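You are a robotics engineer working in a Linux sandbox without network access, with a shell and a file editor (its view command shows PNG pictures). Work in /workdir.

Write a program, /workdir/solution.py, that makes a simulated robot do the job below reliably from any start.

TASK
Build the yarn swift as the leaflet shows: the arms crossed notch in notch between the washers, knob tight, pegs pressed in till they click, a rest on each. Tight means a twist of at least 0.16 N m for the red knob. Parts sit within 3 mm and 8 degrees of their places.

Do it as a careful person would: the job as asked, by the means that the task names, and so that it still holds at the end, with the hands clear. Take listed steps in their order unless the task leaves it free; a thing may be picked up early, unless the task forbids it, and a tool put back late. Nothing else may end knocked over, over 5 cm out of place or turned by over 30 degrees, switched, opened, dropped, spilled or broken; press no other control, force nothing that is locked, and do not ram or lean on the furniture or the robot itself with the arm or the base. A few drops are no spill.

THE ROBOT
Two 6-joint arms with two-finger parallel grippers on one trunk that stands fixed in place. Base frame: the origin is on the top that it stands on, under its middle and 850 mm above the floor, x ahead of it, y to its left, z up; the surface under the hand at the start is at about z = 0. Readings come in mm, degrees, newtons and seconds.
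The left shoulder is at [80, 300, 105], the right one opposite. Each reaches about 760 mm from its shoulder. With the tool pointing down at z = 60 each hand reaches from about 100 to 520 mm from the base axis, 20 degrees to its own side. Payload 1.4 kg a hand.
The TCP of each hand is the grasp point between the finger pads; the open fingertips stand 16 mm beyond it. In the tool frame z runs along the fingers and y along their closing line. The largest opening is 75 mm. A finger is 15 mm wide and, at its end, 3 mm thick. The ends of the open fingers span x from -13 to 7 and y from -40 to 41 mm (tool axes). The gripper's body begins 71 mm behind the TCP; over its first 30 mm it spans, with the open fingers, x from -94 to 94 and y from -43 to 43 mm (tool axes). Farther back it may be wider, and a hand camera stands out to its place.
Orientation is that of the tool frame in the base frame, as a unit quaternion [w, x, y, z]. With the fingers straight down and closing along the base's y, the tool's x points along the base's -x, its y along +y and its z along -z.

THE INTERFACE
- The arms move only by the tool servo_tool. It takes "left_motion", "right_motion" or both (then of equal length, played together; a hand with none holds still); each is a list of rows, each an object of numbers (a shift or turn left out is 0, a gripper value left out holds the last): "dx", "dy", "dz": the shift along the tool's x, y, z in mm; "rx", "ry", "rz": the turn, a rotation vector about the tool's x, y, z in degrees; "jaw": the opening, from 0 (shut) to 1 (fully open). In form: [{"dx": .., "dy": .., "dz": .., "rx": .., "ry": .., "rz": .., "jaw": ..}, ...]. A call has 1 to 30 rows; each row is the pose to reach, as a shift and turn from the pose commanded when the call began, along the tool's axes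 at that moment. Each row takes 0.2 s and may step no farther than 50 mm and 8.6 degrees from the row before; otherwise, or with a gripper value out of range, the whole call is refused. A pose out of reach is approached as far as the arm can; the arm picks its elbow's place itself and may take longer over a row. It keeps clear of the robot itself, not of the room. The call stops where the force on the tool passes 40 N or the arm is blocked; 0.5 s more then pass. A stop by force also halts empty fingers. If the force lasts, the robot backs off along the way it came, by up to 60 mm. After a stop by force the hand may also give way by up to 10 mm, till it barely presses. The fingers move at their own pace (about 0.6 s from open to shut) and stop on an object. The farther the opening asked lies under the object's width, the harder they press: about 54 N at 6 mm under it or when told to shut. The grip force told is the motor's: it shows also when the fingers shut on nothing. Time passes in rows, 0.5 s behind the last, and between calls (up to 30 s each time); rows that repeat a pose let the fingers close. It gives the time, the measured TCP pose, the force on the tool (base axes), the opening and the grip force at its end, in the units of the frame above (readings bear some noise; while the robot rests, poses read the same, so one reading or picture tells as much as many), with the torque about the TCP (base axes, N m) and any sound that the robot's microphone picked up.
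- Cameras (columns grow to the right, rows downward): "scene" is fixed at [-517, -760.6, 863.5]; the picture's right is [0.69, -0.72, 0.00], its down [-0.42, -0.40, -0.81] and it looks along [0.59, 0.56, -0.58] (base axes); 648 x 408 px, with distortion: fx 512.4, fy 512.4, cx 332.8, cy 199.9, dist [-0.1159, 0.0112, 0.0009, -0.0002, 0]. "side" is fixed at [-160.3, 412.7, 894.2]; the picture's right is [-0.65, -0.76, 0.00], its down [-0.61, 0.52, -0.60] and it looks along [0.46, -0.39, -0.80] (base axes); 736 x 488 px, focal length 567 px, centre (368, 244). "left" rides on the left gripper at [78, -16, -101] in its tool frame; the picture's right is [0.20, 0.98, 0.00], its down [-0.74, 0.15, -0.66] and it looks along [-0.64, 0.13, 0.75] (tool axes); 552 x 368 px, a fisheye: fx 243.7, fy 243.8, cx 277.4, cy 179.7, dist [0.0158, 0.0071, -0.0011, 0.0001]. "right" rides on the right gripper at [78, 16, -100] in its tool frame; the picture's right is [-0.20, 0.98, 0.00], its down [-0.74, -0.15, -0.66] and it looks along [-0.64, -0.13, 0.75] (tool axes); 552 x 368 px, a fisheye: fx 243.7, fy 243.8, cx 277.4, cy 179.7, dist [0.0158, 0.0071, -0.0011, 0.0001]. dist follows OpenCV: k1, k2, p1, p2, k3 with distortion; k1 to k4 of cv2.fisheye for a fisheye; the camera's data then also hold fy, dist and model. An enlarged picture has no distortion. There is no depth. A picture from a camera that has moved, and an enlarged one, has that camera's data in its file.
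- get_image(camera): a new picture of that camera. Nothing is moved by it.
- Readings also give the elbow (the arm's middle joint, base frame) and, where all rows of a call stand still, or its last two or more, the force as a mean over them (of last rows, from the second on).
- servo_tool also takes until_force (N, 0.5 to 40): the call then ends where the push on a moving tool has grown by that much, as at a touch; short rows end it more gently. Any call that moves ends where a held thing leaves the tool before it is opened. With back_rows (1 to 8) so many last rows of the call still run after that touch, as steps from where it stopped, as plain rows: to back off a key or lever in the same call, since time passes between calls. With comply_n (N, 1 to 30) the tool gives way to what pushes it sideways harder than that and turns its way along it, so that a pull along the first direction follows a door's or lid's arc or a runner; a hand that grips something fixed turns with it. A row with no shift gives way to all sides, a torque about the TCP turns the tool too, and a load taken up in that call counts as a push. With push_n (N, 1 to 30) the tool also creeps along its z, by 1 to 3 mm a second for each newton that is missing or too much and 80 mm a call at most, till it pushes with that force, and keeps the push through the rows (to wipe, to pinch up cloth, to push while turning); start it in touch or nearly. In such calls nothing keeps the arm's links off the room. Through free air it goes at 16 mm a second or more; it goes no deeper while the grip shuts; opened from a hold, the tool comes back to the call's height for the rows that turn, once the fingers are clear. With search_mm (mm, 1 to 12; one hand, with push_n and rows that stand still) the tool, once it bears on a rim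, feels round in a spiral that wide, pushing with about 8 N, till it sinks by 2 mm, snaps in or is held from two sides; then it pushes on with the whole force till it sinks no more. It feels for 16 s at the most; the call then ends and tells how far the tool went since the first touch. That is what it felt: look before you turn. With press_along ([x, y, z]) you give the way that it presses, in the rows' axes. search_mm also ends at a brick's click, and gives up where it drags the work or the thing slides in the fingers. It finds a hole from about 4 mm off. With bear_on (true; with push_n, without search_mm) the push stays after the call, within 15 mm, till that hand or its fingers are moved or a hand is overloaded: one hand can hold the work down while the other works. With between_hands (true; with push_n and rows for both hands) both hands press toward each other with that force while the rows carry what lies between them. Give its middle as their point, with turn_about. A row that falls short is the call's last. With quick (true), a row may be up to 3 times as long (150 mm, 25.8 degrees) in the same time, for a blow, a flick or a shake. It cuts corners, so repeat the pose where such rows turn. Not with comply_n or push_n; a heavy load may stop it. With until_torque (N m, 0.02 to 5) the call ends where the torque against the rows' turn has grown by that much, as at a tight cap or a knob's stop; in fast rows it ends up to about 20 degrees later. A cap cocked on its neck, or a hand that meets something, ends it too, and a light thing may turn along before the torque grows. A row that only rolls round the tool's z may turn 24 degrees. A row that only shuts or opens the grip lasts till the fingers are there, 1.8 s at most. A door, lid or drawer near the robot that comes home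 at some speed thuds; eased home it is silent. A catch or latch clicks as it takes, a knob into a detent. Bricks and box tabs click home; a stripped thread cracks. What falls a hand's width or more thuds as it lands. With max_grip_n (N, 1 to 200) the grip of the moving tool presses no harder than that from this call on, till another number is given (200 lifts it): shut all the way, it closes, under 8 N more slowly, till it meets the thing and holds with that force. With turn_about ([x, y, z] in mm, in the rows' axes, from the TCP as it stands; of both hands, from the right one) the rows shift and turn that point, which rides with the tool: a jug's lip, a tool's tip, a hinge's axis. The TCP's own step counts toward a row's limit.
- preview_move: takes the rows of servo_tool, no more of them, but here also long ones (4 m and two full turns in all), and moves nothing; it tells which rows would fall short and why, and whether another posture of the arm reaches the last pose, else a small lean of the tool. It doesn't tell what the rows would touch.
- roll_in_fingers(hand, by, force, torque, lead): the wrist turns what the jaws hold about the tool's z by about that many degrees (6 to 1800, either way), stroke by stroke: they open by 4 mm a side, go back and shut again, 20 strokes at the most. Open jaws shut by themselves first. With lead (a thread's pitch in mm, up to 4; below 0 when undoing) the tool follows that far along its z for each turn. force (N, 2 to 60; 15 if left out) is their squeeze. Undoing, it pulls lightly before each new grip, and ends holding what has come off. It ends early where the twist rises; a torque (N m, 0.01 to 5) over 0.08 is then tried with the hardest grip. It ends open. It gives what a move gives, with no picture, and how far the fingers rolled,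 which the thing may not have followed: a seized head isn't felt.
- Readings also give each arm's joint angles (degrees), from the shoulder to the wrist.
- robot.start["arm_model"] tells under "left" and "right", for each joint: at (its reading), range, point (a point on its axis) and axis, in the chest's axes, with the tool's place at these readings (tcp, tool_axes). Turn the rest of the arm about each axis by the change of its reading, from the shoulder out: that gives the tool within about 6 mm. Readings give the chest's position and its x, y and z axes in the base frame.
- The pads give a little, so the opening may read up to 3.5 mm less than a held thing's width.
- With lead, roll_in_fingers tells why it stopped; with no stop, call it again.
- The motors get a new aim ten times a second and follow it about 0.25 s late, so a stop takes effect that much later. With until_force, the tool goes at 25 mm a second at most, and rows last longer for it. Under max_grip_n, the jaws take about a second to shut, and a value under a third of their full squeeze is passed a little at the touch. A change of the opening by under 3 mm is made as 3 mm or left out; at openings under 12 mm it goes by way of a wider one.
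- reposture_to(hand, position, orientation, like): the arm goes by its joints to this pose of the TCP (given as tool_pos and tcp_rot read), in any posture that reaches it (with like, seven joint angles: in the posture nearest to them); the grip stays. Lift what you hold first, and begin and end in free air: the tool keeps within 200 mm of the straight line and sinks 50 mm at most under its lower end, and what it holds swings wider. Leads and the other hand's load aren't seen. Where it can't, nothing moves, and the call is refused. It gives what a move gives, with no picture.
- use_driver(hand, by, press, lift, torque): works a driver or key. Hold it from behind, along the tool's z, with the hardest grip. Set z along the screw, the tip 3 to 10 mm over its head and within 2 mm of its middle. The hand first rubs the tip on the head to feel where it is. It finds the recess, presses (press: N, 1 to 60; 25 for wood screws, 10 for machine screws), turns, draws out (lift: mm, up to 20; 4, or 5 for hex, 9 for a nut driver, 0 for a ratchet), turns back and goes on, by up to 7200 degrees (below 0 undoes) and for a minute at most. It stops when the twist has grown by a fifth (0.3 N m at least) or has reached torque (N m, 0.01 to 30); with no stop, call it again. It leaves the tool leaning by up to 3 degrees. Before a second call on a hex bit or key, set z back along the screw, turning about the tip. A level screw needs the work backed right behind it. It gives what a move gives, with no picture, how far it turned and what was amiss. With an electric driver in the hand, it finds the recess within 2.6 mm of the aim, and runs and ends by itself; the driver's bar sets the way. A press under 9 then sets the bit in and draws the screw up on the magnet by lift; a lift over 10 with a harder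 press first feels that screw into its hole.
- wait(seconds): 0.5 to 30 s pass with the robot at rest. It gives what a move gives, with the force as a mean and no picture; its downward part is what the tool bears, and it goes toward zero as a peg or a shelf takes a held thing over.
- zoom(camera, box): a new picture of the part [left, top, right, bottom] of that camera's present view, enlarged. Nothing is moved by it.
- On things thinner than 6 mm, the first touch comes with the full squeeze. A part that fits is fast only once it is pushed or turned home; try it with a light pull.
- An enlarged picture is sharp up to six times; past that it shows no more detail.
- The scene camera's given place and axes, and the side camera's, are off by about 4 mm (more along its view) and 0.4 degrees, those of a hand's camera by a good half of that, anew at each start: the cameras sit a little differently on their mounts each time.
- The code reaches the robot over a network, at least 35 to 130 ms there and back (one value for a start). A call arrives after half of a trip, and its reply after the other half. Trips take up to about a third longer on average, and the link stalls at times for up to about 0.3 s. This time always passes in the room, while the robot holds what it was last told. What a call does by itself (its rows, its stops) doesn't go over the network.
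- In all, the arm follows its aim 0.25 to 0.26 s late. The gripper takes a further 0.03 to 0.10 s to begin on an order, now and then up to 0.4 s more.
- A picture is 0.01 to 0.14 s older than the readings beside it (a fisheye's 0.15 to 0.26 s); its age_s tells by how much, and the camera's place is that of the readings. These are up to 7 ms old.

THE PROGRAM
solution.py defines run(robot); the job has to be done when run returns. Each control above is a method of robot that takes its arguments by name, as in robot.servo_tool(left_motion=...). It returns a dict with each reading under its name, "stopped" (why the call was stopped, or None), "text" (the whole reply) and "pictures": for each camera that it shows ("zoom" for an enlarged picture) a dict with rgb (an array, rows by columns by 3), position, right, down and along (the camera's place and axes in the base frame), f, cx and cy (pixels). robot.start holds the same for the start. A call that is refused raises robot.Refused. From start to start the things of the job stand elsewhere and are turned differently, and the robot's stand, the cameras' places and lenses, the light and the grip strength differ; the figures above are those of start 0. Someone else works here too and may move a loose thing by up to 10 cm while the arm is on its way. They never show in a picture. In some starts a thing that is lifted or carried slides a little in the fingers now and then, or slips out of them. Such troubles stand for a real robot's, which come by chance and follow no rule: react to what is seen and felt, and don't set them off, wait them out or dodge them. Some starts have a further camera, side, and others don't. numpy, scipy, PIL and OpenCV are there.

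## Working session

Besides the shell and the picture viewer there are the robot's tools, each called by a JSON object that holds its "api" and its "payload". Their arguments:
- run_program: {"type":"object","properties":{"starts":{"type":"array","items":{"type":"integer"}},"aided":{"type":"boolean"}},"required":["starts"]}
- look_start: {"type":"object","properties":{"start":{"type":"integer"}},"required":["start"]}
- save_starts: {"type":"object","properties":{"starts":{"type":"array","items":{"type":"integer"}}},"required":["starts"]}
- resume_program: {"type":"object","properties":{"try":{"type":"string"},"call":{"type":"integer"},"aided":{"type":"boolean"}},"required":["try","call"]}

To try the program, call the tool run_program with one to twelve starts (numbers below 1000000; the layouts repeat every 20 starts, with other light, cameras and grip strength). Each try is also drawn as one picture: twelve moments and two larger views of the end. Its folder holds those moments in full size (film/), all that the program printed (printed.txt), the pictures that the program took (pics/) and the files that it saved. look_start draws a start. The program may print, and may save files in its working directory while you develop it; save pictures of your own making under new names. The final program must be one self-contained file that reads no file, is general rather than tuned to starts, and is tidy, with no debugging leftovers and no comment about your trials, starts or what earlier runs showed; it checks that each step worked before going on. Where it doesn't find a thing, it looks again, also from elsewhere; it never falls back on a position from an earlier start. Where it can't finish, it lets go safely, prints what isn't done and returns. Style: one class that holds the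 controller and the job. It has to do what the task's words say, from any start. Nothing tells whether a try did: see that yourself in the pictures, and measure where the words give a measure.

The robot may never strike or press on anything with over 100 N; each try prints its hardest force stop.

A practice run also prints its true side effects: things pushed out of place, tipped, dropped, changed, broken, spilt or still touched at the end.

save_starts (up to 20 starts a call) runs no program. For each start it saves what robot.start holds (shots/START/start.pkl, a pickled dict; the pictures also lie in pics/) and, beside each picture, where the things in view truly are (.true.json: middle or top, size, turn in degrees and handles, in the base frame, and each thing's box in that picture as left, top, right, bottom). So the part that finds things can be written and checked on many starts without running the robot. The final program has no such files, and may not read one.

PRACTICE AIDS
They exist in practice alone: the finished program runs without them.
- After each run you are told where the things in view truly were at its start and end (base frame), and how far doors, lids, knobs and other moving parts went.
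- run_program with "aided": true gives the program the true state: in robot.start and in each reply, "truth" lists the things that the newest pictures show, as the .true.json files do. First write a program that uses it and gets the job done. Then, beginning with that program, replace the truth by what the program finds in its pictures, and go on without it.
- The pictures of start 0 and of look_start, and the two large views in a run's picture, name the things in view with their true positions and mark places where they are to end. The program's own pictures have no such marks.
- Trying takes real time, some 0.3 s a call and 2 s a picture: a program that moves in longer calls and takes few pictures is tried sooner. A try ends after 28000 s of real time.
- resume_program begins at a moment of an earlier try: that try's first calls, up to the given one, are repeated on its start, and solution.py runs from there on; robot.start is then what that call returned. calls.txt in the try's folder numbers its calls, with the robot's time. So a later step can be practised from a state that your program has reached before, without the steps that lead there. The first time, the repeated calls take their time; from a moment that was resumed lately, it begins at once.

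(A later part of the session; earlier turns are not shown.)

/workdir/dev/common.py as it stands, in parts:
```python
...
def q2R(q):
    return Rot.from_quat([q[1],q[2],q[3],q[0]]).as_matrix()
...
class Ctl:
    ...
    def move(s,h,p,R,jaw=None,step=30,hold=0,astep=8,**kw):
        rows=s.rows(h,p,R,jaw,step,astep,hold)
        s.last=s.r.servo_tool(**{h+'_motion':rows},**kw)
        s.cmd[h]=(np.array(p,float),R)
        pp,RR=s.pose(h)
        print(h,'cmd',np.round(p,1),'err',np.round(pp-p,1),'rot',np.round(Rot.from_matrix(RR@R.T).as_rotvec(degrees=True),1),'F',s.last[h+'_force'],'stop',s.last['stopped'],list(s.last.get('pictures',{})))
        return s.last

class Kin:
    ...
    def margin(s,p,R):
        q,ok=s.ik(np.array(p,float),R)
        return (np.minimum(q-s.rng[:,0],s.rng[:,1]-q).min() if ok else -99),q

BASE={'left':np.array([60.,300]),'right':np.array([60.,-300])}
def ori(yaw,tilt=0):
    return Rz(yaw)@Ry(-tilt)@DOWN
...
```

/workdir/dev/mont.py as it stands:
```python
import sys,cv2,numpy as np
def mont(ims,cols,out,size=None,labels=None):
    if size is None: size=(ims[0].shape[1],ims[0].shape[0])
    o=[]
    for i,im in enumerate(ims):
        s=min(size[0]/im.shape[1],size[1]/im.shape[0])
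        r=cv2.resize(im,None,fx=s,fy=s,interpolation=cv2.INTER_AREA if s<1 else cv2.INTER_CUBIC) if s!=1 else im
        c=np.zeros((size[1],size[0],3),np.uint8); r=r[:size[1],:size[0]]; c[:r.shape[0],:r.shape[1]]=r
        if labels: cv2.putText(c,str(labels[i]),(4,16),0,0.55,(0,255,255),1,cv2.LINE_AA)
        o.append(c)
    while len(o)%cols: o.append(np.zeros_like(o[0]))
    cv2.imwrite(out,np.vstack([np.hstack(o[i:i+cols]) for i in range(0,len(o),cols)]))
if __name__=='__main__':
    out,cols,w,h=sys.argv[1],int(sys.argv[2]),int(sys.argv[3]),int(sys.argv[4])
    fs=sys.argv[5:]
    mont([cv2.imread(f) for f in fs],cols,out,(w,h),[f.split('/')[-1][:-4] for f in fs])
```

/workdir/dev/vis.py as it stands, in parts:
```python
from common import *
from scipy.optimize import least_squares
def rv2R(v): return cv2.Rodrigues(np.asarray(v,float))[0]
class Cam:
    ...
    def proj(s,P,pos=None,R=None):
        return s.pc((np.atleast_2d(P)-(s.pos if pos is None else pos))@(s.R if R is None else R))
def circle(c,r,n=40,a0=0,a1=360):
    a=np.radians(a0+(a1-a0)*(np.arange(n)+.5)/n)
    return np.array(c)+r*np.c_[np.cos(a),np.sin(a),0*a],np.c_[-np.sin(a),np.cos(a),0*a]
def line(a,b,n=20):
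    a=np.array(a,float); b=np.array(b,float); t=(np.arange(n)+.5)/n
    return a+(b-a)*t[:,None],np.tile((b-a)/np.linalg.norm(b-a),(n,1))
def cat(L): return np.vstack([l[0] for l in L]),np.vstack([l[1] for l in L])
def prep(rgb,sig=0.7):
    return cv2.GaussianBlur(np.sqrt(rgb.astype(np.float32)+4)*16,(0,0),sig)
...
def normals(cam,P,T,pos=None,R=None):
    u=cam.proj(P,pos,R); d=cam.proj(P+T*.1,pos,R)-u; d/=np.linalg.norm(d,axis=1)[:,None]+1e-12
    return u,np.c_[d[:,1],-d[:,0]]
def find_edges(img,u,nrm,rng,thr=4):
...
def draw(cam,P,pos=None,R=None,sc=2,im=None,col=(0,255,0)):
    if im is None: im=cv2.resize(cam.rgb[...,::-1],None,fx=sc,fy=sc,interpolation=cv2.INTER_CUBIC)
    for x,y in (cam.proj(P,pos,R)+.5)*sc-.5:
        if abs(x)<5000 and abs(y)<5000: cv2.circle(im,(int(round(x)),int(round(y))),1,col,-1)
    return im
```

View /tmp/a.png

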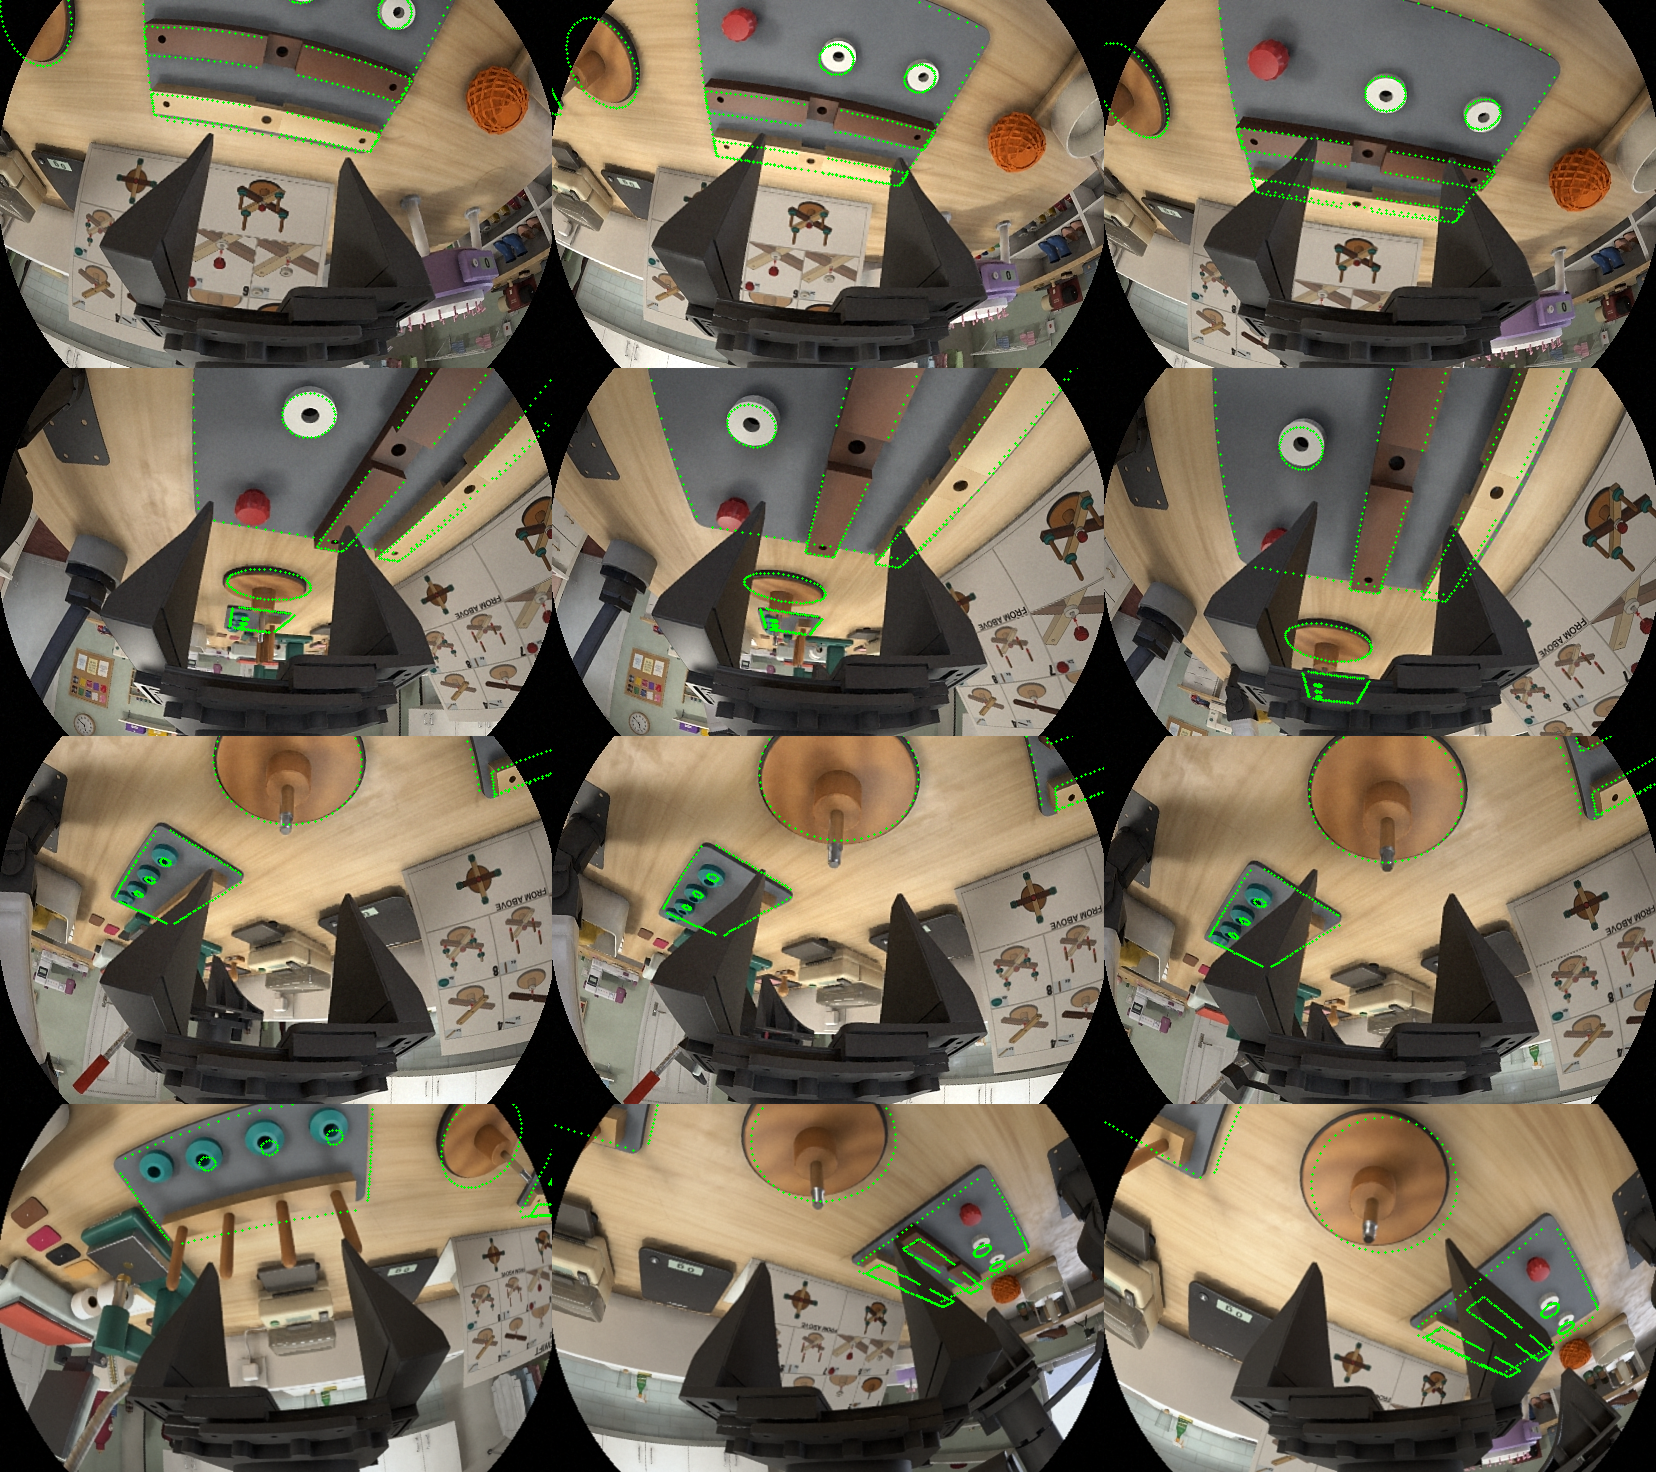

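```bash
cd /workdir; cat >> dev/vis.py <<'EOF'
def fitpose(cam,model,pivot,rngs=(12,8,5,3,2,1.5),x0=None,mask=None):
    img=prep(cam.rgb); x=np.zeros(6) if x0 is None else np.array(x0,float)
    def pose(x):
        R=rv2R(np.radians(x[3:])); return pivot+x[:3]+R@(cam.pos-pivot),R@cam.R
    for rng in rngs:
        P,T=model(pose(x)[0])
        u,n=normals(cam,P,T,*pose(x)); off,ok=find_edges(img,u,n,rng)
        if mask is not None: ok&=mask[np.clip(u[:,1].astype(int),0,mask.shape[0]-1),np.clip(u[:,0].astype(int),0,mask.shape[1]-1)]
        tg=u+n*off[:,None]
        f=lambda x: np.r_[((cam.proj(P[ok],*pose(x))-tg[ok])*n[ok]).sum(1),x/np.r_[10,10,10,5,5,5]*.3]
        r=least_squares(f,x,loss='cauchy',f_scale=rng/5); x=r.x
    res=r.fun[:-6]
    return x,pose(x),np.median(np.abs(res)),(np.abs(res)<.5).sum(),P[ok][np.abs(res)<.5]
EOF
cat > /tmp/e.py <<'EOF'
import sys; sys.path.insert(0,'/workdir/dev')
from vis import *; from mont import mont
np.set_printoptions(precision=2,suppress=True,linewidth=200)
log=pickle.load(open('/workdir/runs/003_start0/log.pkl','rb'))
st=pickle.load(open('/workdir/shots/0/start.pkl','rb'))
def box(c,x0,x1,y0,y1,z0,z1,m=0,n=25):
    return [line([x0+m,y0,z0 if c[1]<y0 else z1],[x1-m,y0,z0 if c[1]<y0 else z1],n),line([x1,y0+m,z0 if c[0]>x1 else z1],[x1,y1-m,z0 if c[0]>x1 else z1],n),line([x1-m,y1,z0 if c[1]>y1 else z1],[x0+m,y1,z0 if c[1]>y1 else z1],n),line([x0,y1-m,z0 if c[0]<x0 else z1],[x0,y0+m,z0 if c[0]<x0 else z1],n)]
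def cyl(c,p,r,z0,z1,n=30):
    a=np.degrees(np.arctan2(c[1]-p[1],c[0]-p[0])); d=np.hypot(c[1]-p[1],c[0]-p[0]); b=np.degrees(np.arccos(min(1,r/d)))
    return [circle([*p,z0],r,n,a-b,a+b),circle([*p,z1],r,n,a+b,a+360-b)]
def model(c):
    L=box(c,180,430,145,425,0,8,12)+cyl(c,[251,373],16,8,17,15)+cyl(c,[254,288],16,8,17,15)
    L+=box(c,305,335,155,415,8,26)+box(c,380,410,155,415,8,26)
    L+=cyl(c,[285,-20],70,0,10)+box(c,230,380,-462,-182,0,8,12)+[circle([265,y,24],8,16) for y in(-226,-290,-354)]
    return cat(L)
ims=[]
for e in log:
    cam=Cam(e['im']); h=e['h']; tcp=np.array(e['r'][h+'_tool_pos']); Rt=q2R(e['r'][h+'_tcp_rot'])
    mask=np.zeros((368,552),np.uint8); cv2.circle(mask,(277,180),270,1,-1)
    fp=np.array([[210,125],[90,240],[130,368],[450,368],[445,290],[352,150],[325,290],[195,295]]) 
    if h=='right': fp=np.c_[555-fp[:,0],fp[:,1]]
    cv2.fillPoly(mask,[fp],0); mask=cv2.erode(mask,np.ones((9,9)))>0
    x,ps,med,n,P=fitpose(cam,model,tcp,mask=mask)
    print(h,tcp,np.array(e['r'][h+'_joint angles'])[Kin.J],'dp',x[:3],'dr',x[3:],'tool',Rt.T@x[3:],round(med,2),n)
    ims.append(draw(cam,P,*ps,sc=1))
mont(ims[:3]+ims[6:9]+ims[14:17]+ims[22:23]+ims[25:27],3,'/tmp/a.png')
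EOF
python3 /tmp/e.py
```

```text
left [330.8 290.4 152.2] [ 1.7  1.2 96.4 73.3 89.7  1.4] dp [ 0.97 -1.19 -2.16] dr [ 0.02 -0.56  0.79] tool [-0.15 -0.57 -0.77] 0.13 270
left [255.3 288.7 152.3] [  2.7 -16.6 111.6  74.2  89.9   2.4] dp [ 2.92 -1.26 -2.21] dr [-0.05 -0.87  0.8 ] tool [-0.11 -0.88 -0.78] 0.15 252
left [249.1 287.9 101.2] [  3.  -16.8 123.4  64.5  90.    2.7] dp [-0.02 -0.67 -2.71] dr [-0.04 -0.12  0.81] tool [-0.09 -0.13 -0.81] 0.18 197
left [249.6 288.4  73.6] [  2.8  -7.6 123.4  63.7  89.9   2.6] dp [ 2.72 -1.26 -3.52] dr [ 0.01 -0.91  0.68] tool [-0.02 -0.91 -0.68] 0.22 175
left [248.3 289.1  71.9] [  3.3 -27.1 137.   50.8  90.8   3.1] dp [ 0.42 -0.9  -1.8 ] dr [-0.3  -0.13  0.62] tool [ 0.08 -0.13 -0.68] 0.16 215
left [248.9 290.6  66.3] [  0.4 -25.2 136.9  52.6  78.2 -37.1] dp [ 1.82 -2.94 -2.08] dr [-0.   -0.58  1.37] tool [-0.8  -0.45 -1.17] 0.21 304
left [247.2 253.4  84.8] [  9.9 -19.2 128.4  66.7  70.9 -78.1] dp [-0.28 -2.57 -2.21] dr [ 0.43 -0.75  1.5 ] tool [-1.22  0.42 -1.16] 0.25 224
left [312.7 269.3  75.7] [  3.8  -2.8 117.5  64.8  70.6 -85.8] dp [-1.25 -2.95 -1.72] dr [ 0.5  -0.49  0.75] tool [-0.72  0.49 -0.55] 0.24 280
left [315.4 269.6  77.9] [ 15.6  -0.3 115.5  64.9  88.9 -74.9] dp [-2.03 -4.39 -3.78] dr [-0.54 -0.65  0.38] tool [-0.66 -0.54 -0.37] 0.32 158
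left [297.8 287.9  96.1] [  2.5   2.9 108.3  69.1  89.7   1.1] dp [ 2.96 -1.31 -3.89] dr [-0.06 -0.91 -0.3 ] tool [ 0.04 -0.91  0.31] 0.15 227
left [300.8 289.9 100.5] [  2.   -8.1 116.5  64.9 102.5  60.5] dp [ 1.58  2.67 -1.93] dr [-0.34 -0.96  0.  ] tool [ 0.97 -0.21 -0.25] 0.15 198
left [248.6 399.9 149. ] [-29.4 -29.8 122.8  58.4  86.2  -7. ] dp [ 6.27 -9.16 -8.23] dr [ 5.3  -1.84  2.93] tool [-5.14 -3.65 -0.53] 0.32 88
left [258.8 200.4 158.3] [ 26.9 -19.4 112.9  66.3  92.1   6.4] dp [ 2.27 -3.78 -2.49] dr [-0.2  -0.85  0.59] tool [-0.3  -0.87 -0.51] 0.22 323
left [258.1  67.9 157.1] [49.7 -0.4 97.4 64.1 90.5  0.7] dp [-0.48 -3.62 -5.77] dr [ 0.09 -1.03  0.98] tool [-1.11 -0.6  -0.66] 0.25 193
left [285.3 -16.8 160.7] [54.6 16.6 77.3 65.1 90.3  0.6] dp [-3.37 -1.41  0.2 ] dr [ 0.5  -1.03  1.5 ] tool [-1.59 -0.2  -1.  ] 0.3 113
left [283.9 -16.  136.6] [54.8 16.6 82.8 60.7 90.3  0.7] dp [ 1.48 -1.67 -8.2 ] dr [ 0.58 -0.02  0.5 ] tool [-0.5   0.46 -0.35] 0.3 116
left [285.6 -18.7 132.2] [54.8 26.4 69.4 73.1 90.4  0.4] dp [-3.6  -4.36 -2.31] dr [ 0.71 -1.56  1.69] tool [-1.97 -0.32 -1.34] 0.31 107
left [284.2 -20.  129.9] [ 52.   18.1  82.2  63.7  72.6 -44.3] dp [-1.9  -1.81 -1.92] dr [ 1.58 -0.36  1.16] tool [-0.57  1.6  -1.05] 0.33 107
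left [284.5 -18.9 135.7] [ 58.   15.8  84.2  61.8 107.7  44.4] dp [-1.31 -6.26  0.69] dr [1.59 0.52 0.93] tool [-1.72  0.8  -0.23] 0.39 125
left [264.6  54.4 160.1] [50.4  1.2 95.4 62.7 90.7  1.3] dp [-2.65  1.74  4.14] dr [0.6  0.29 1.8 ] tool [-0.8   0.65 -1.61] 0.32 158
left [263.9 247.8 160.1] [ 15.  -22.8 114.8  66.9  92.1   4.8] dp [ 1.69 -2.39 -2.49] dr [ 0.01 -1.32  0.67] tool [-0.46 -1.29 -0.54] 0.25 249
right [ 328.6 -290.6  170.9] [ 1.7 -3.1 96.3 72.8 89.8  1.5] dp [0.52 2.34 2.33] dr [ 0.31 -1.86 -0.78] tool [-0.11 -1.87  0.81] 0.1 71
right [ 265.  -291.   173.5] [  2.2 -18.4 108.2  74.3  90.1   2. ] dp [-2.4   3.03  0.31] dr [ 0.23 -3.32 -1.07] tool [ 0.07 -3.33  1.07] 0.32 106
right [ 258.1 -322.2  152. ] [ -7.7 -33.2 123.8  60.5  86.8  -6.4] dp [0.61 0.97 5.22] dr [ 0.03 -0.27 -1.59] tool [ 0.74 -0.26  1.41] 0.36 71
right [ 256.3 -200.9  166.5] [ 26.5 -15.  107.4  72.4  91.2   5.9] dp [ 0.05 10.41 -5.2 ] dr [-0.34 -0.99  1.08] tool [ 0.36 -0.8  -1.22] 0.54 130
right [281.5 -27.2 158.6] [51.1  9.8 86.  65.2 90.9  2.1] dp [-4.26  6.18 -1.54] dr [ 1.59 -1.63 -1.12] tool [ 0.53 -2.27  1.  ] 0.18 240
right [286. -20. 132.] [51.2 29.7 65.3 84.1 90.7  1.7] dp [-14.38   9.19  -4.29] dr [ 0.75 -5.4  -1.64] tool [ 3.65 -4.06  1.63] 0.31 130
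right [284.6 -19.5 124.4] [46.5 27.9 69.9 83.5 90.5 45.3] dp [19.03  8.27  1.37] dr [ 0.72  9.05 -0.05] tool [-0.91  9.03 -0.16] 0.34 137
right [287.6 -21.9 125. ] [ 55.7  28.1  69.7  83.4  90.5 -42.9] dp [-6.94  5.9   6.02] dr [-0.78 -1.81 -1.54] tool [1.64 1.04 1.59] 0.29 133
right [281.9 -19.8 133.1] [ 51.6  -2.4 108.8  39.9  90.    0.2] dp [-7.29  5.74  0.1 ] dr [ 1.19 -1.14  0.1 ] tool [ 0.07 -1.64 -0.17] 0.15 257
right [ 259.7 -197.7  163.6] [ 26.9 -13.2 106.6  72.4  91.4   6.7] dp [ 1.71 11.3  -5.27] dr [-0.46 -0.18  0.74] tool [ 0.3  -0.01 -0.84] 0.61 113
```

```bash
cd /workdir; cat dev/vis.py | sed 's/^from common import \*//' | cat dev/common.py - > solution.py; cat >> solution.py <<'EOF'
def run(robot):
    c=Ctl(robot); log=[]
    K={h:Kin(robot.start,h) for h in BASE}
    def go(h,p,yaw,tilt,jaw=None):
        R=ori(yaw,tilt); m,q=K[h].margin(p,R)
        if m<1: print('skip',p,yaw,tilt,m); return
        c.move(h,p,R,hold=1,jaw=jaw)
    def zoom(name,cam,P,rad):
        im=robot.get_image(camera=cam)['pictures'][cam] if cam in BASE else robot.start['pictures'][cam]
        C=Cam(im); u=C.proj(P)[0]; r=rad*C.f[0]/np.linalg.norm(C.pos-P)
        H,W=im['rgb'].shape[:2]
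        b=[int(max(0,u[0]-r)),int(max(0,u[1]-r)),int(min(W,u[0]+r)),int(min(H,u[1]+r))]
        try: z=robot.zoom(camera=cam,box=b)['pictures']['zoom']
        except robot.Refused as e: print(name,b,e); return
        print(name,b,z['f'],z['cx'],z['cy'],z['rgb'].shape)
        log.append(dict(name=name,im=im,z=z,P=P))
    go('left',[300,290,130],0,10)
    go('left',[235,195,60],-30,40)
    zoom('knob','left',[235,195,20],30)
    go('left',[254,288,60],0,30)
    zoom('washer','left',[254,288,15],30)
    go('left',[320,285,70],0,30)
    zoom('dark','left',[320,285,20],40)
    go('left',[395,285,70],0,30)
    zoom('pale','left',[395,285,20],40)
    go('left',[320,180,70],-30,20)
    zoom('darkend','left',[320,170,26],30)
    go('left',[300,290,130],0,10)
    go('right',[260,-290,170],0,15)
    go('right',[260,-290,110],0,30)
    zoom('peg','right',[345,-290,70],60)
    go('right',[265,-290,60],0,35)
    zoom('rest','right',[265,-290,16],30)
    go('right',[240,-200,160],30,20)
    go('right',[285,-20,140],50,45)
    zoom('spindle','right',[285,-20,80],40)
    go('right',[250,-60,110],50,50)
    zoom('base','right',[285,-20,40],85)
    go('right',[240,-200,160],30,20)
    zoom('base_s','side',[285,-20,40],85)
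    pickle.dump(log,open('log.pkl','wb'))
EOF
```

```text
(no output)
```

{"api": "run_program", "payload": {"starts": [0]}}

```text
start 0: the program ran to its end; ended at 25 s after 33 calls; force stops 0; side effects: none; picture: runs/004_start0/film.png
truly, at the start (base frame, mm): swift base middle [285.0, -20.0, 50.0], turned 0.0 degrees; dark swift arm middle [320.0, 285.0, 17.0], turned -90.0 degrees; nylon washer middle [251.0, 373.0, 13.0], turned -90.0 degrees; yarn rest middle [265.0, -226.0, 16.0], turned -90.0 degrees; yarn rest middle [265.0, -290.0, 16.0], turned -90.0 degrees; pale swift arm middle [395.0, 285.0, 17.0], turned -90.0 degrees; nylon washer middle [254.0, 288.0, 13.0], turned -18.0 degrees; yarn rest middle [265.0, -354.0, 16.0], turned -90.0 degrees; yarn rest middle [258.0, -409.0, 16.0], turned -15.0 degrees; swift peg middle [345.0, -226.0, 67.0], turned -90.0 degrees; swift peg middle [345.0, -290.0, 67.0], turned -90.0 degrees; swift peg middle [345.0, -354.0, 67.0], turned -90.0 degrees; swift peg middle [345.0, -418.0, 67.0], turned -90.0 degrees; red knob middle [235.0, 195.0, 20.0], turned -90.0 degrees; peg board middle [305.0, -322.0, 14.0], turned -90.0 degrees; arm board middle [305.0, 285.0, 4.0], turned -90.0 degrees
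truly, at the end (base frame, mm): swift base middle [285.0, -20.0, 50.0], turned 0.0 degrees; dark swift arm middle [320.0, 285.0, 17.0], turned -90.0 degrees; nylon washer middle [251.0, 373.0, 13.0], turned -90.0 degrees; yarn rest middle [265.0, -226.0, 16.0], turned -90.0 degrees; yarn rest middle [265.0, -290.0, 16.0], turned -90.0 degrees; pale swift arm middle [395.0, 285.0, 17.0], turned -90.0 degrees; nylon washer middle [254.0, 288.0, 13.0], turned -18.0 degrees; yarn rest middle [265.0, -354.0, 16.0], turned -90.0 degrees; yarn rest middle [258.0, -409.0, 16.0], turned -15.0 degrees; swift peg middle [345.0, -226.0, 67.0], turned -90.0 degrees; swift peg middle [345.0, -290.0, 67.0], turned -90.0 degrees; swift peg middle [345.0, -354.0, 67.0], turned -90.0 degrees; swift peg middle [345.0, -418.0, 67.0], turned -90.0 degrees; red knob middle [235.0, 195.0, 20.0], turned -90.0 degrees; arm board middle [305.0, 285.0, 4.0], turned -90.0 degrees; peg board middle [305.0, -322.0, 14.0], turned -90.0 degrees
left cmd [300 290 130] err [-0.5 -0.3  1.5] rot [-0.3  0.7 -0. ] F [3.0, 1.0, 2.0] stop None []
left cmd [235 195  60] err [16.6 33.  21.3] rot [ 2.9 10.   9.8] F [1.6, 0.4, 2.9] stop None []
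knob [190, 17, 282, 109] 1057.3 497.1 866.6 (552, 552, 3)
left cmd [254 288  60] err [ 4.1 28.3 17.9] rot [1.9 8.7 7.9] F [-2.4, 0.1, -3.1] stop None []
washer [195, 29, 285, 119] 1145.3 486.3 842.7 (552, 552, 3)
left cmd [320 285  70] err [-4.5 37.7  7.6] rot [ 2.1 10.1  8.8] F [-3.5, -1.1, -2.3] stop None []
dark [163, 27, 281, 145] 865.0 521.9 675.6 (552, 552, 3)
left cmd [395 285  70] err [-5.9 47.2 -0.2] rot [2.2 9.7 9. ] F [-4.6, -1.0, -1.7] stop None []
pale [144, 31, 266, 153] 823.4 583.3 642.3 (552, 552, 3)
left cmd [320 180  70] err [20.9 44.6  2. ] rot [2.8 9.  9.9] F [-2.5, 0.8, -2.0] stop None []
darkend [151, 57, 238, 145] 1198.3 748.0 725.2 (552, 552, 3)
left cmd [300 290 130] err [13.9 29.9 12.4] rot [1.9 8.5 7.6] F [-3.7, -1.1, -1.8] stop None []
right cmd [ 260 -290  170] err [ 5.8 -1.7  1.1] rot [ 0.6 -0.7  0.2] F [1.7, -1.2, 2.1] stop None []
right cmd [ 260 -290  110] err [-3.3 -2.   1.1] rot [0.5 1.5 0.4] F [2.2, -1.8, 2.8] stop None []
peg [225, 95, 356, 226] 960.6 217.8 360.1 (552, 552, 3)
right cmd [ 265 -290   60] err [-9.5 -2.2 29.9] rot [0.4 5.2 0.4] F [2.2, -1.6, 1.9] stop None []
rest [229, 31, 312, 114] 1291.7 318.8 908.2 (552, 552, 3)
right cmd [ 240 -200  160] err [ 3.6 -3.6 26.1] rot [-0.1  2.3 -1.1] F [-2.0, -1.8, -4.5] stop None []
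right cmd [285 -20 140] err [ 0.6 -3.6 34.8] rot [ 0.4  3.7 -0.4] F [0.3, -1.2, 3.1] stop None []
spindle [198, 0, 310, 85] 958.0 395.3 919.1 (552, 552, 3)
right cmd [250 -60 110] err [-0.7 -0.6 29.8] rot [-0.8  3.8  0.5] F [3.2, 1.9, 2.8] stop None []
base [165, 0, 359, 153] 532.1 325.5 565.3 (552, 552, 3)
right cmd [ 240 -200  160] err [ 4.   0.7 26.9] rot [ 0.1  2.1 -0.3] F [-3.4, 0.1, -5.1] stop None []
base_s [344, 206, 435, 297] 3040.9 252.7 203.8 (488, 736, 3)
```

```bash
cd /workdir/runs/004_start0/pics; python3 /workdir/dev/mont.py /tmp/a.png 3 552 552 $(ls *zoom.png | head -9); cat ../calls.txt | head -8
```

```text
1 1.6 s servo_tool
2 3.2 s servo_tool
3 3.3 s get_image
4 3.4 s zoom
5 5.0 s servo_tool
6 5.2 s get_image
7 5.3 s zoom
8 6.7 s servo_tool
```

View /tmp/a.png

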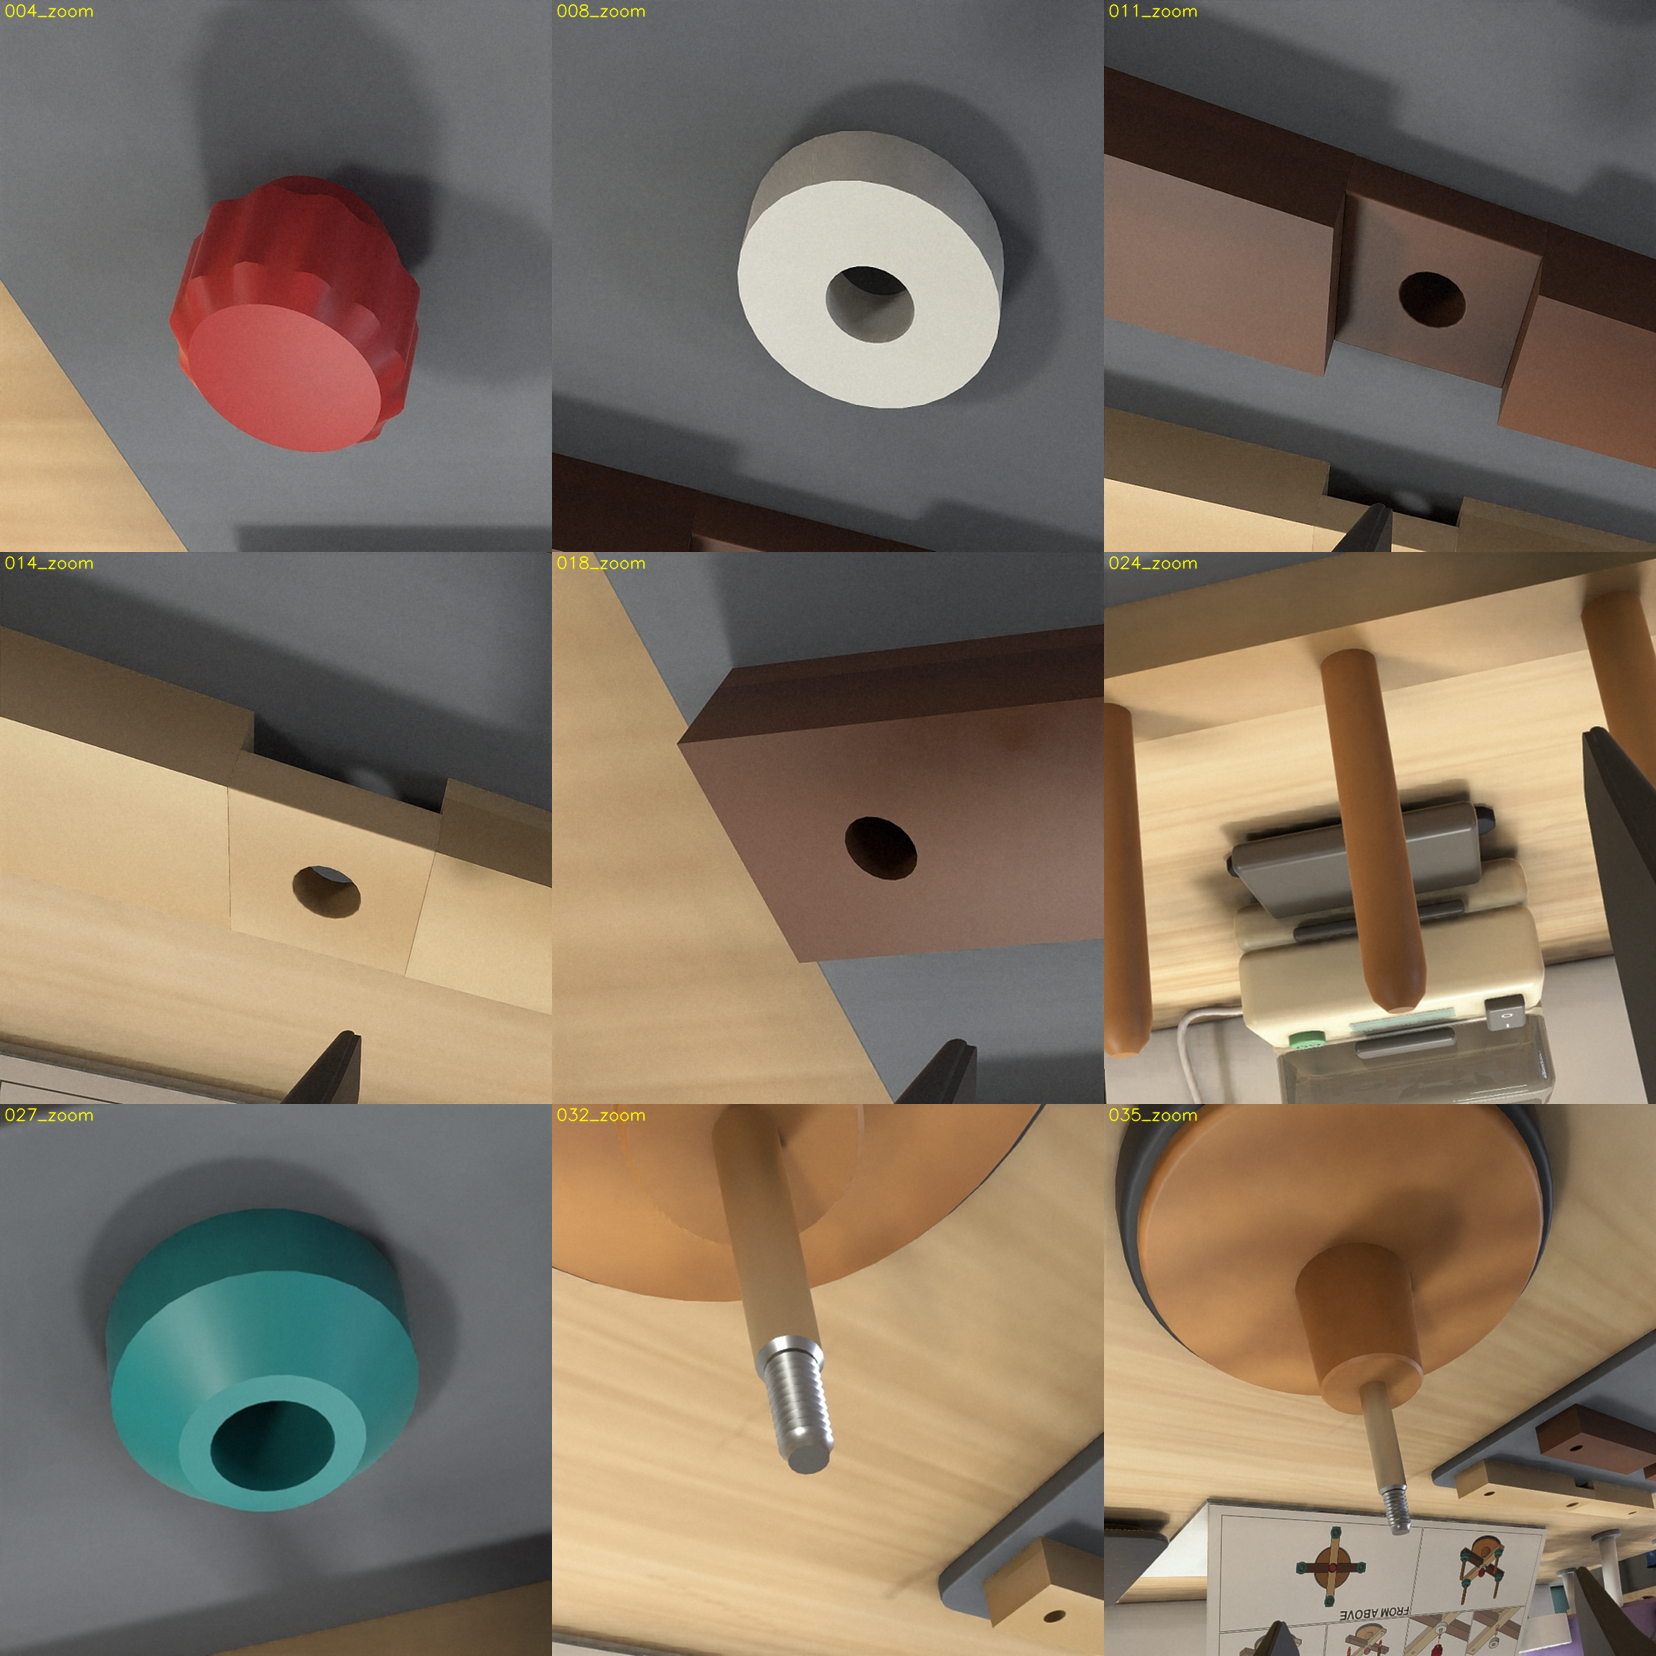

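```bash
cd /workdir; cat >> dev/vis.py <<'EOF'
def fitgen(cams,model,x0,sig,rngs=(12,8,5,3,2,1.5),thr=4):
    """model(x,i,cam)->(P,T) in world"""
    imgs=[prep(c.rgb) for c in cams]; x0=np.array(x0,float); x=x0.copy()
    for rng in rngs:
        D=[]
        for i,c in enumerate(cams):
            P,T=model(x,i,c); u,n=normals(c,P,T); off,ok=find_edges(imgs[i],u,n,rng,thr); D.append((u+n*off[:,None],n,ok))
        def f(x): return np.concatenate([((c.proj(model(x,i,c)[0])-D[i][0])*D[i][1]).sum(1)[D[i][2]] for i,c in enumerate(cams)]+[(x-x0)/sig*.3])
        r=least_squares(f,x,loss='cauchy',f_scale=rng/5); x=r.x
    res=r.fun[:-len(x)]
    return x,np.median(np.abs(res)),(np.abs(res)<.5).mean()
def side(c,p,r0,z0,r1,z1,n=12):
    a=np.arctan2(c[1]-p[1],c[0]-p[0]); d=np.hypot(c[1]-p[1],c[0]-p[0]); rc=r0+(r1-r0)*(c[2]-z0)/(z1-z0); b=np.arccos(np.clip(rc/d,-1,1))
    return [line([p[0]+r0*np.cos(t),p[1]+r0*np.sin(t),z0],[p[0]+r1*np.cos(t),p[1]+r1*np.sin(t),z1],n) for t in(a-b,a+b)]
def arc(c,p,r,z,which,n=30,m=80):
    a=np.degrees(np.arctan2(c[1]-p[1],c[0]-p[0]))+(180 if which=='far' else 0)
    return circle([p[0],p[1],z],r,n,a-m,a+m)
EOF
cat > /tmp/g.py <<'EOF'
import sys; sys.path.insert(0,'/workdir/dev')
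from vis import *; from mont import mont
np.set_printoptions(precision=2,suppress=True,linewidth=200)
L={e['name']:e for e in pickle.load(open('/workdir/runs/004_start0/log.pkl','rb'))}
ims=[]
def xf(PT,x,p):
    R=rv2R(np.radians(x[3:6])); p=np.array(p,float); return (PT[0]-p)@R.T+p+x[:3],PT[1]@R.T
def go(names,shape,p,g0,gs,init=None,rngs=(25,15,8,5,3,2,1.5),rs=1.0):
    cams=[Cam(L[n]['z']) for n in names]; k=len(g0)
    def model(x,i,c): return xf(cat(shape(c.pos-x[k+6*i:k+6*i+3],p,*x[:k])),x[k+6*i:k+6*i+6],[p[0],p[1],20])
    x0=np.r_[g0,np.zeros(6*len(cams))]
    if init is not None:
        for i,(P,u) in enumerate(init):
            c=cams[i]; d=c.R@np.r_[(np.array(u)-c.c)/c.f,1]; Q=c.pos+d*(P[2]-c.pos[2])/d[2]; x0[k+6*i:k+6*i+3]=Q-P
    x,med,fr=fitgen(cams,model,x0,np.r_[np.array(gs)*.001,[5,5,5,rs,rs,rs]*len(cams)],rngs=rngs)
    x0=x.copy(); x,med,fr=fitgen(cams,model,x0,np.r_[gs,[5,5,5,rs,rs,rs]*len(cams)],rngs=(15,10,6,4,3,2,1.5))
    print(names,x[:k],x[k:],med,fr)
    for i,c in enumerate(cams): ims.append(draw(c,model(x,i,c)[0],sc=1))
go(['washer'],lambda c,p,r,h:[circle([*p,17],16,60),circle([*p,17],r,30),arc(c,p,16,17-h,'near')],[254,288],[5.5,9],[2,1],[([254,288,17],[318,303])])
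go(['rest'],lambda c,p,r,r2,h,h0:[circle([*p,24],r,40),circle([*p,24],r2,40),arc(c,p,19,8+h0,'near'),arc(c,p,19,8+h,'near',m=110)],[265,-290],[7.6,11.4,9,0],[2,2,2,.001],[([265,-290,24],[272,340])])
go(['dark'],lambda c,p,r,w,d:[circle([*p,26-d],r,30)]+[line([p[0]-15,p[1]+s*w,26],[p[0]+15,p[1]+s*w,26]) for s in(-1,1)]+[line([p[0]+a,p[1]+s*w,26],[p[0]+a,p[1]+s*45,26]) for s in(-1,1) for a in(-15,15)]+[line([p[0]+a,p[1]-14,26-d],[p[0]+a,p[1]+14,26-d]) for a in(-15,15)]+[line([p[0]-15,p[1]-40,8],[p[0]-15,p[1]+30,8])],[320,285],[5.4,16,9],[2,2,2],[([320,285,17],[328,298])])
go(['darkend'],lambda c,p,r,e:[circle([*p,26],r,30),line([p[0]-15,p[1]-e,26],[p[0]+15,p[1]-e,26])]+[line([p[0]+a,p[1]-e,26],[p[0]+a,p[1]+25,26]) for a in(-15,15)]+[line([p[0]-15,p[1]-8,8],[p[0]-15,p[1]+30,8])],[320,170],[4.3,15],[2,2],[([320,170,26],[329,296])])
def base(c,p,zr,zb,rw,zw,r0,r1,z1,rs,zs,rt):
    return [arc(c,p,70,zb,'near',40),arc(c,p,70,zr,'far',40,100),arc(c,p,rw,zw,'near',40,100),arc(c,p,r0,zw,'near'),circle([*p,z1],r1,40)]+side(c,p,r0,zw,r1,z1)+side(c,p,rs,z1,rs,zs)+[arc(c,p,rs,zs,'near',10),arc(c,p,rt,101,'far',10)]
go(['base','base_s'],base,[285,-20],[10,1,66,14,21,19,50,5,86,3],[3]*10,[([285,-20,101],[297,424]),([285,-20,101],[None,None])][:1]+[([285,-20,101],Cam(L['base_s']['z']).proj([285,-20,101])[0]+[0,0])],rs=.5)
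go(['peg'],lambda c,p,r,rt,z:side(c,p,r,30,r,105,30)+[arc(c,p,r,28,'near',10),arc(c,p,rt,116,'far',10,60)]+side(c,p,r,z,rt,116,5),[345,-290],[7,4,110],[1,2,3],[([345,-290,28],[244,110])])
mont(ims,3,'/tmp/a.png',(620,552))
EOF
python3 /tmp/g.py
```

```text
['washer'] [5.44 9.01] [-4.66  1.91  1.67  0.44  1.   -0.  ] 0.11605308210028338 0.975
['rest'] [ 7.61 11.5   8.97  0.  ] [ 2.66 -1.76 -1.4  -0.75  1.4   0.  ] 0.12488285786471034 0.9926470588235294
['dark'] [ 5.55 15.38  9.16] [-3.97  1.72  1.39  0.35  0.68 -0.44] 0.1538665330342217 0.8719211822660099
['darkend'] [ 4.21 17.99] [-4.24  5.02  3.81 -0.05  0.69 -0.87] 0.08569287788291496 1.0
['base', 'base_s'] [ 8.48  3.45 67.13 15.18 19.74 17.83 50.23  4.93 88.17  4.11] [ 3.1  -8.3  -4.74  0.08 -0.85  9.29  1.21  3.99  2.48 -0.84 -0.82  0.  ] 0.2450323230259448 0.7694174757281553
['peg'] [  6.93   1.35 108.41] [ -7.16  -0.06   1.11  -0.68  -0.31 -15.41] 0.14140307525835494 0.7325581395348837
```

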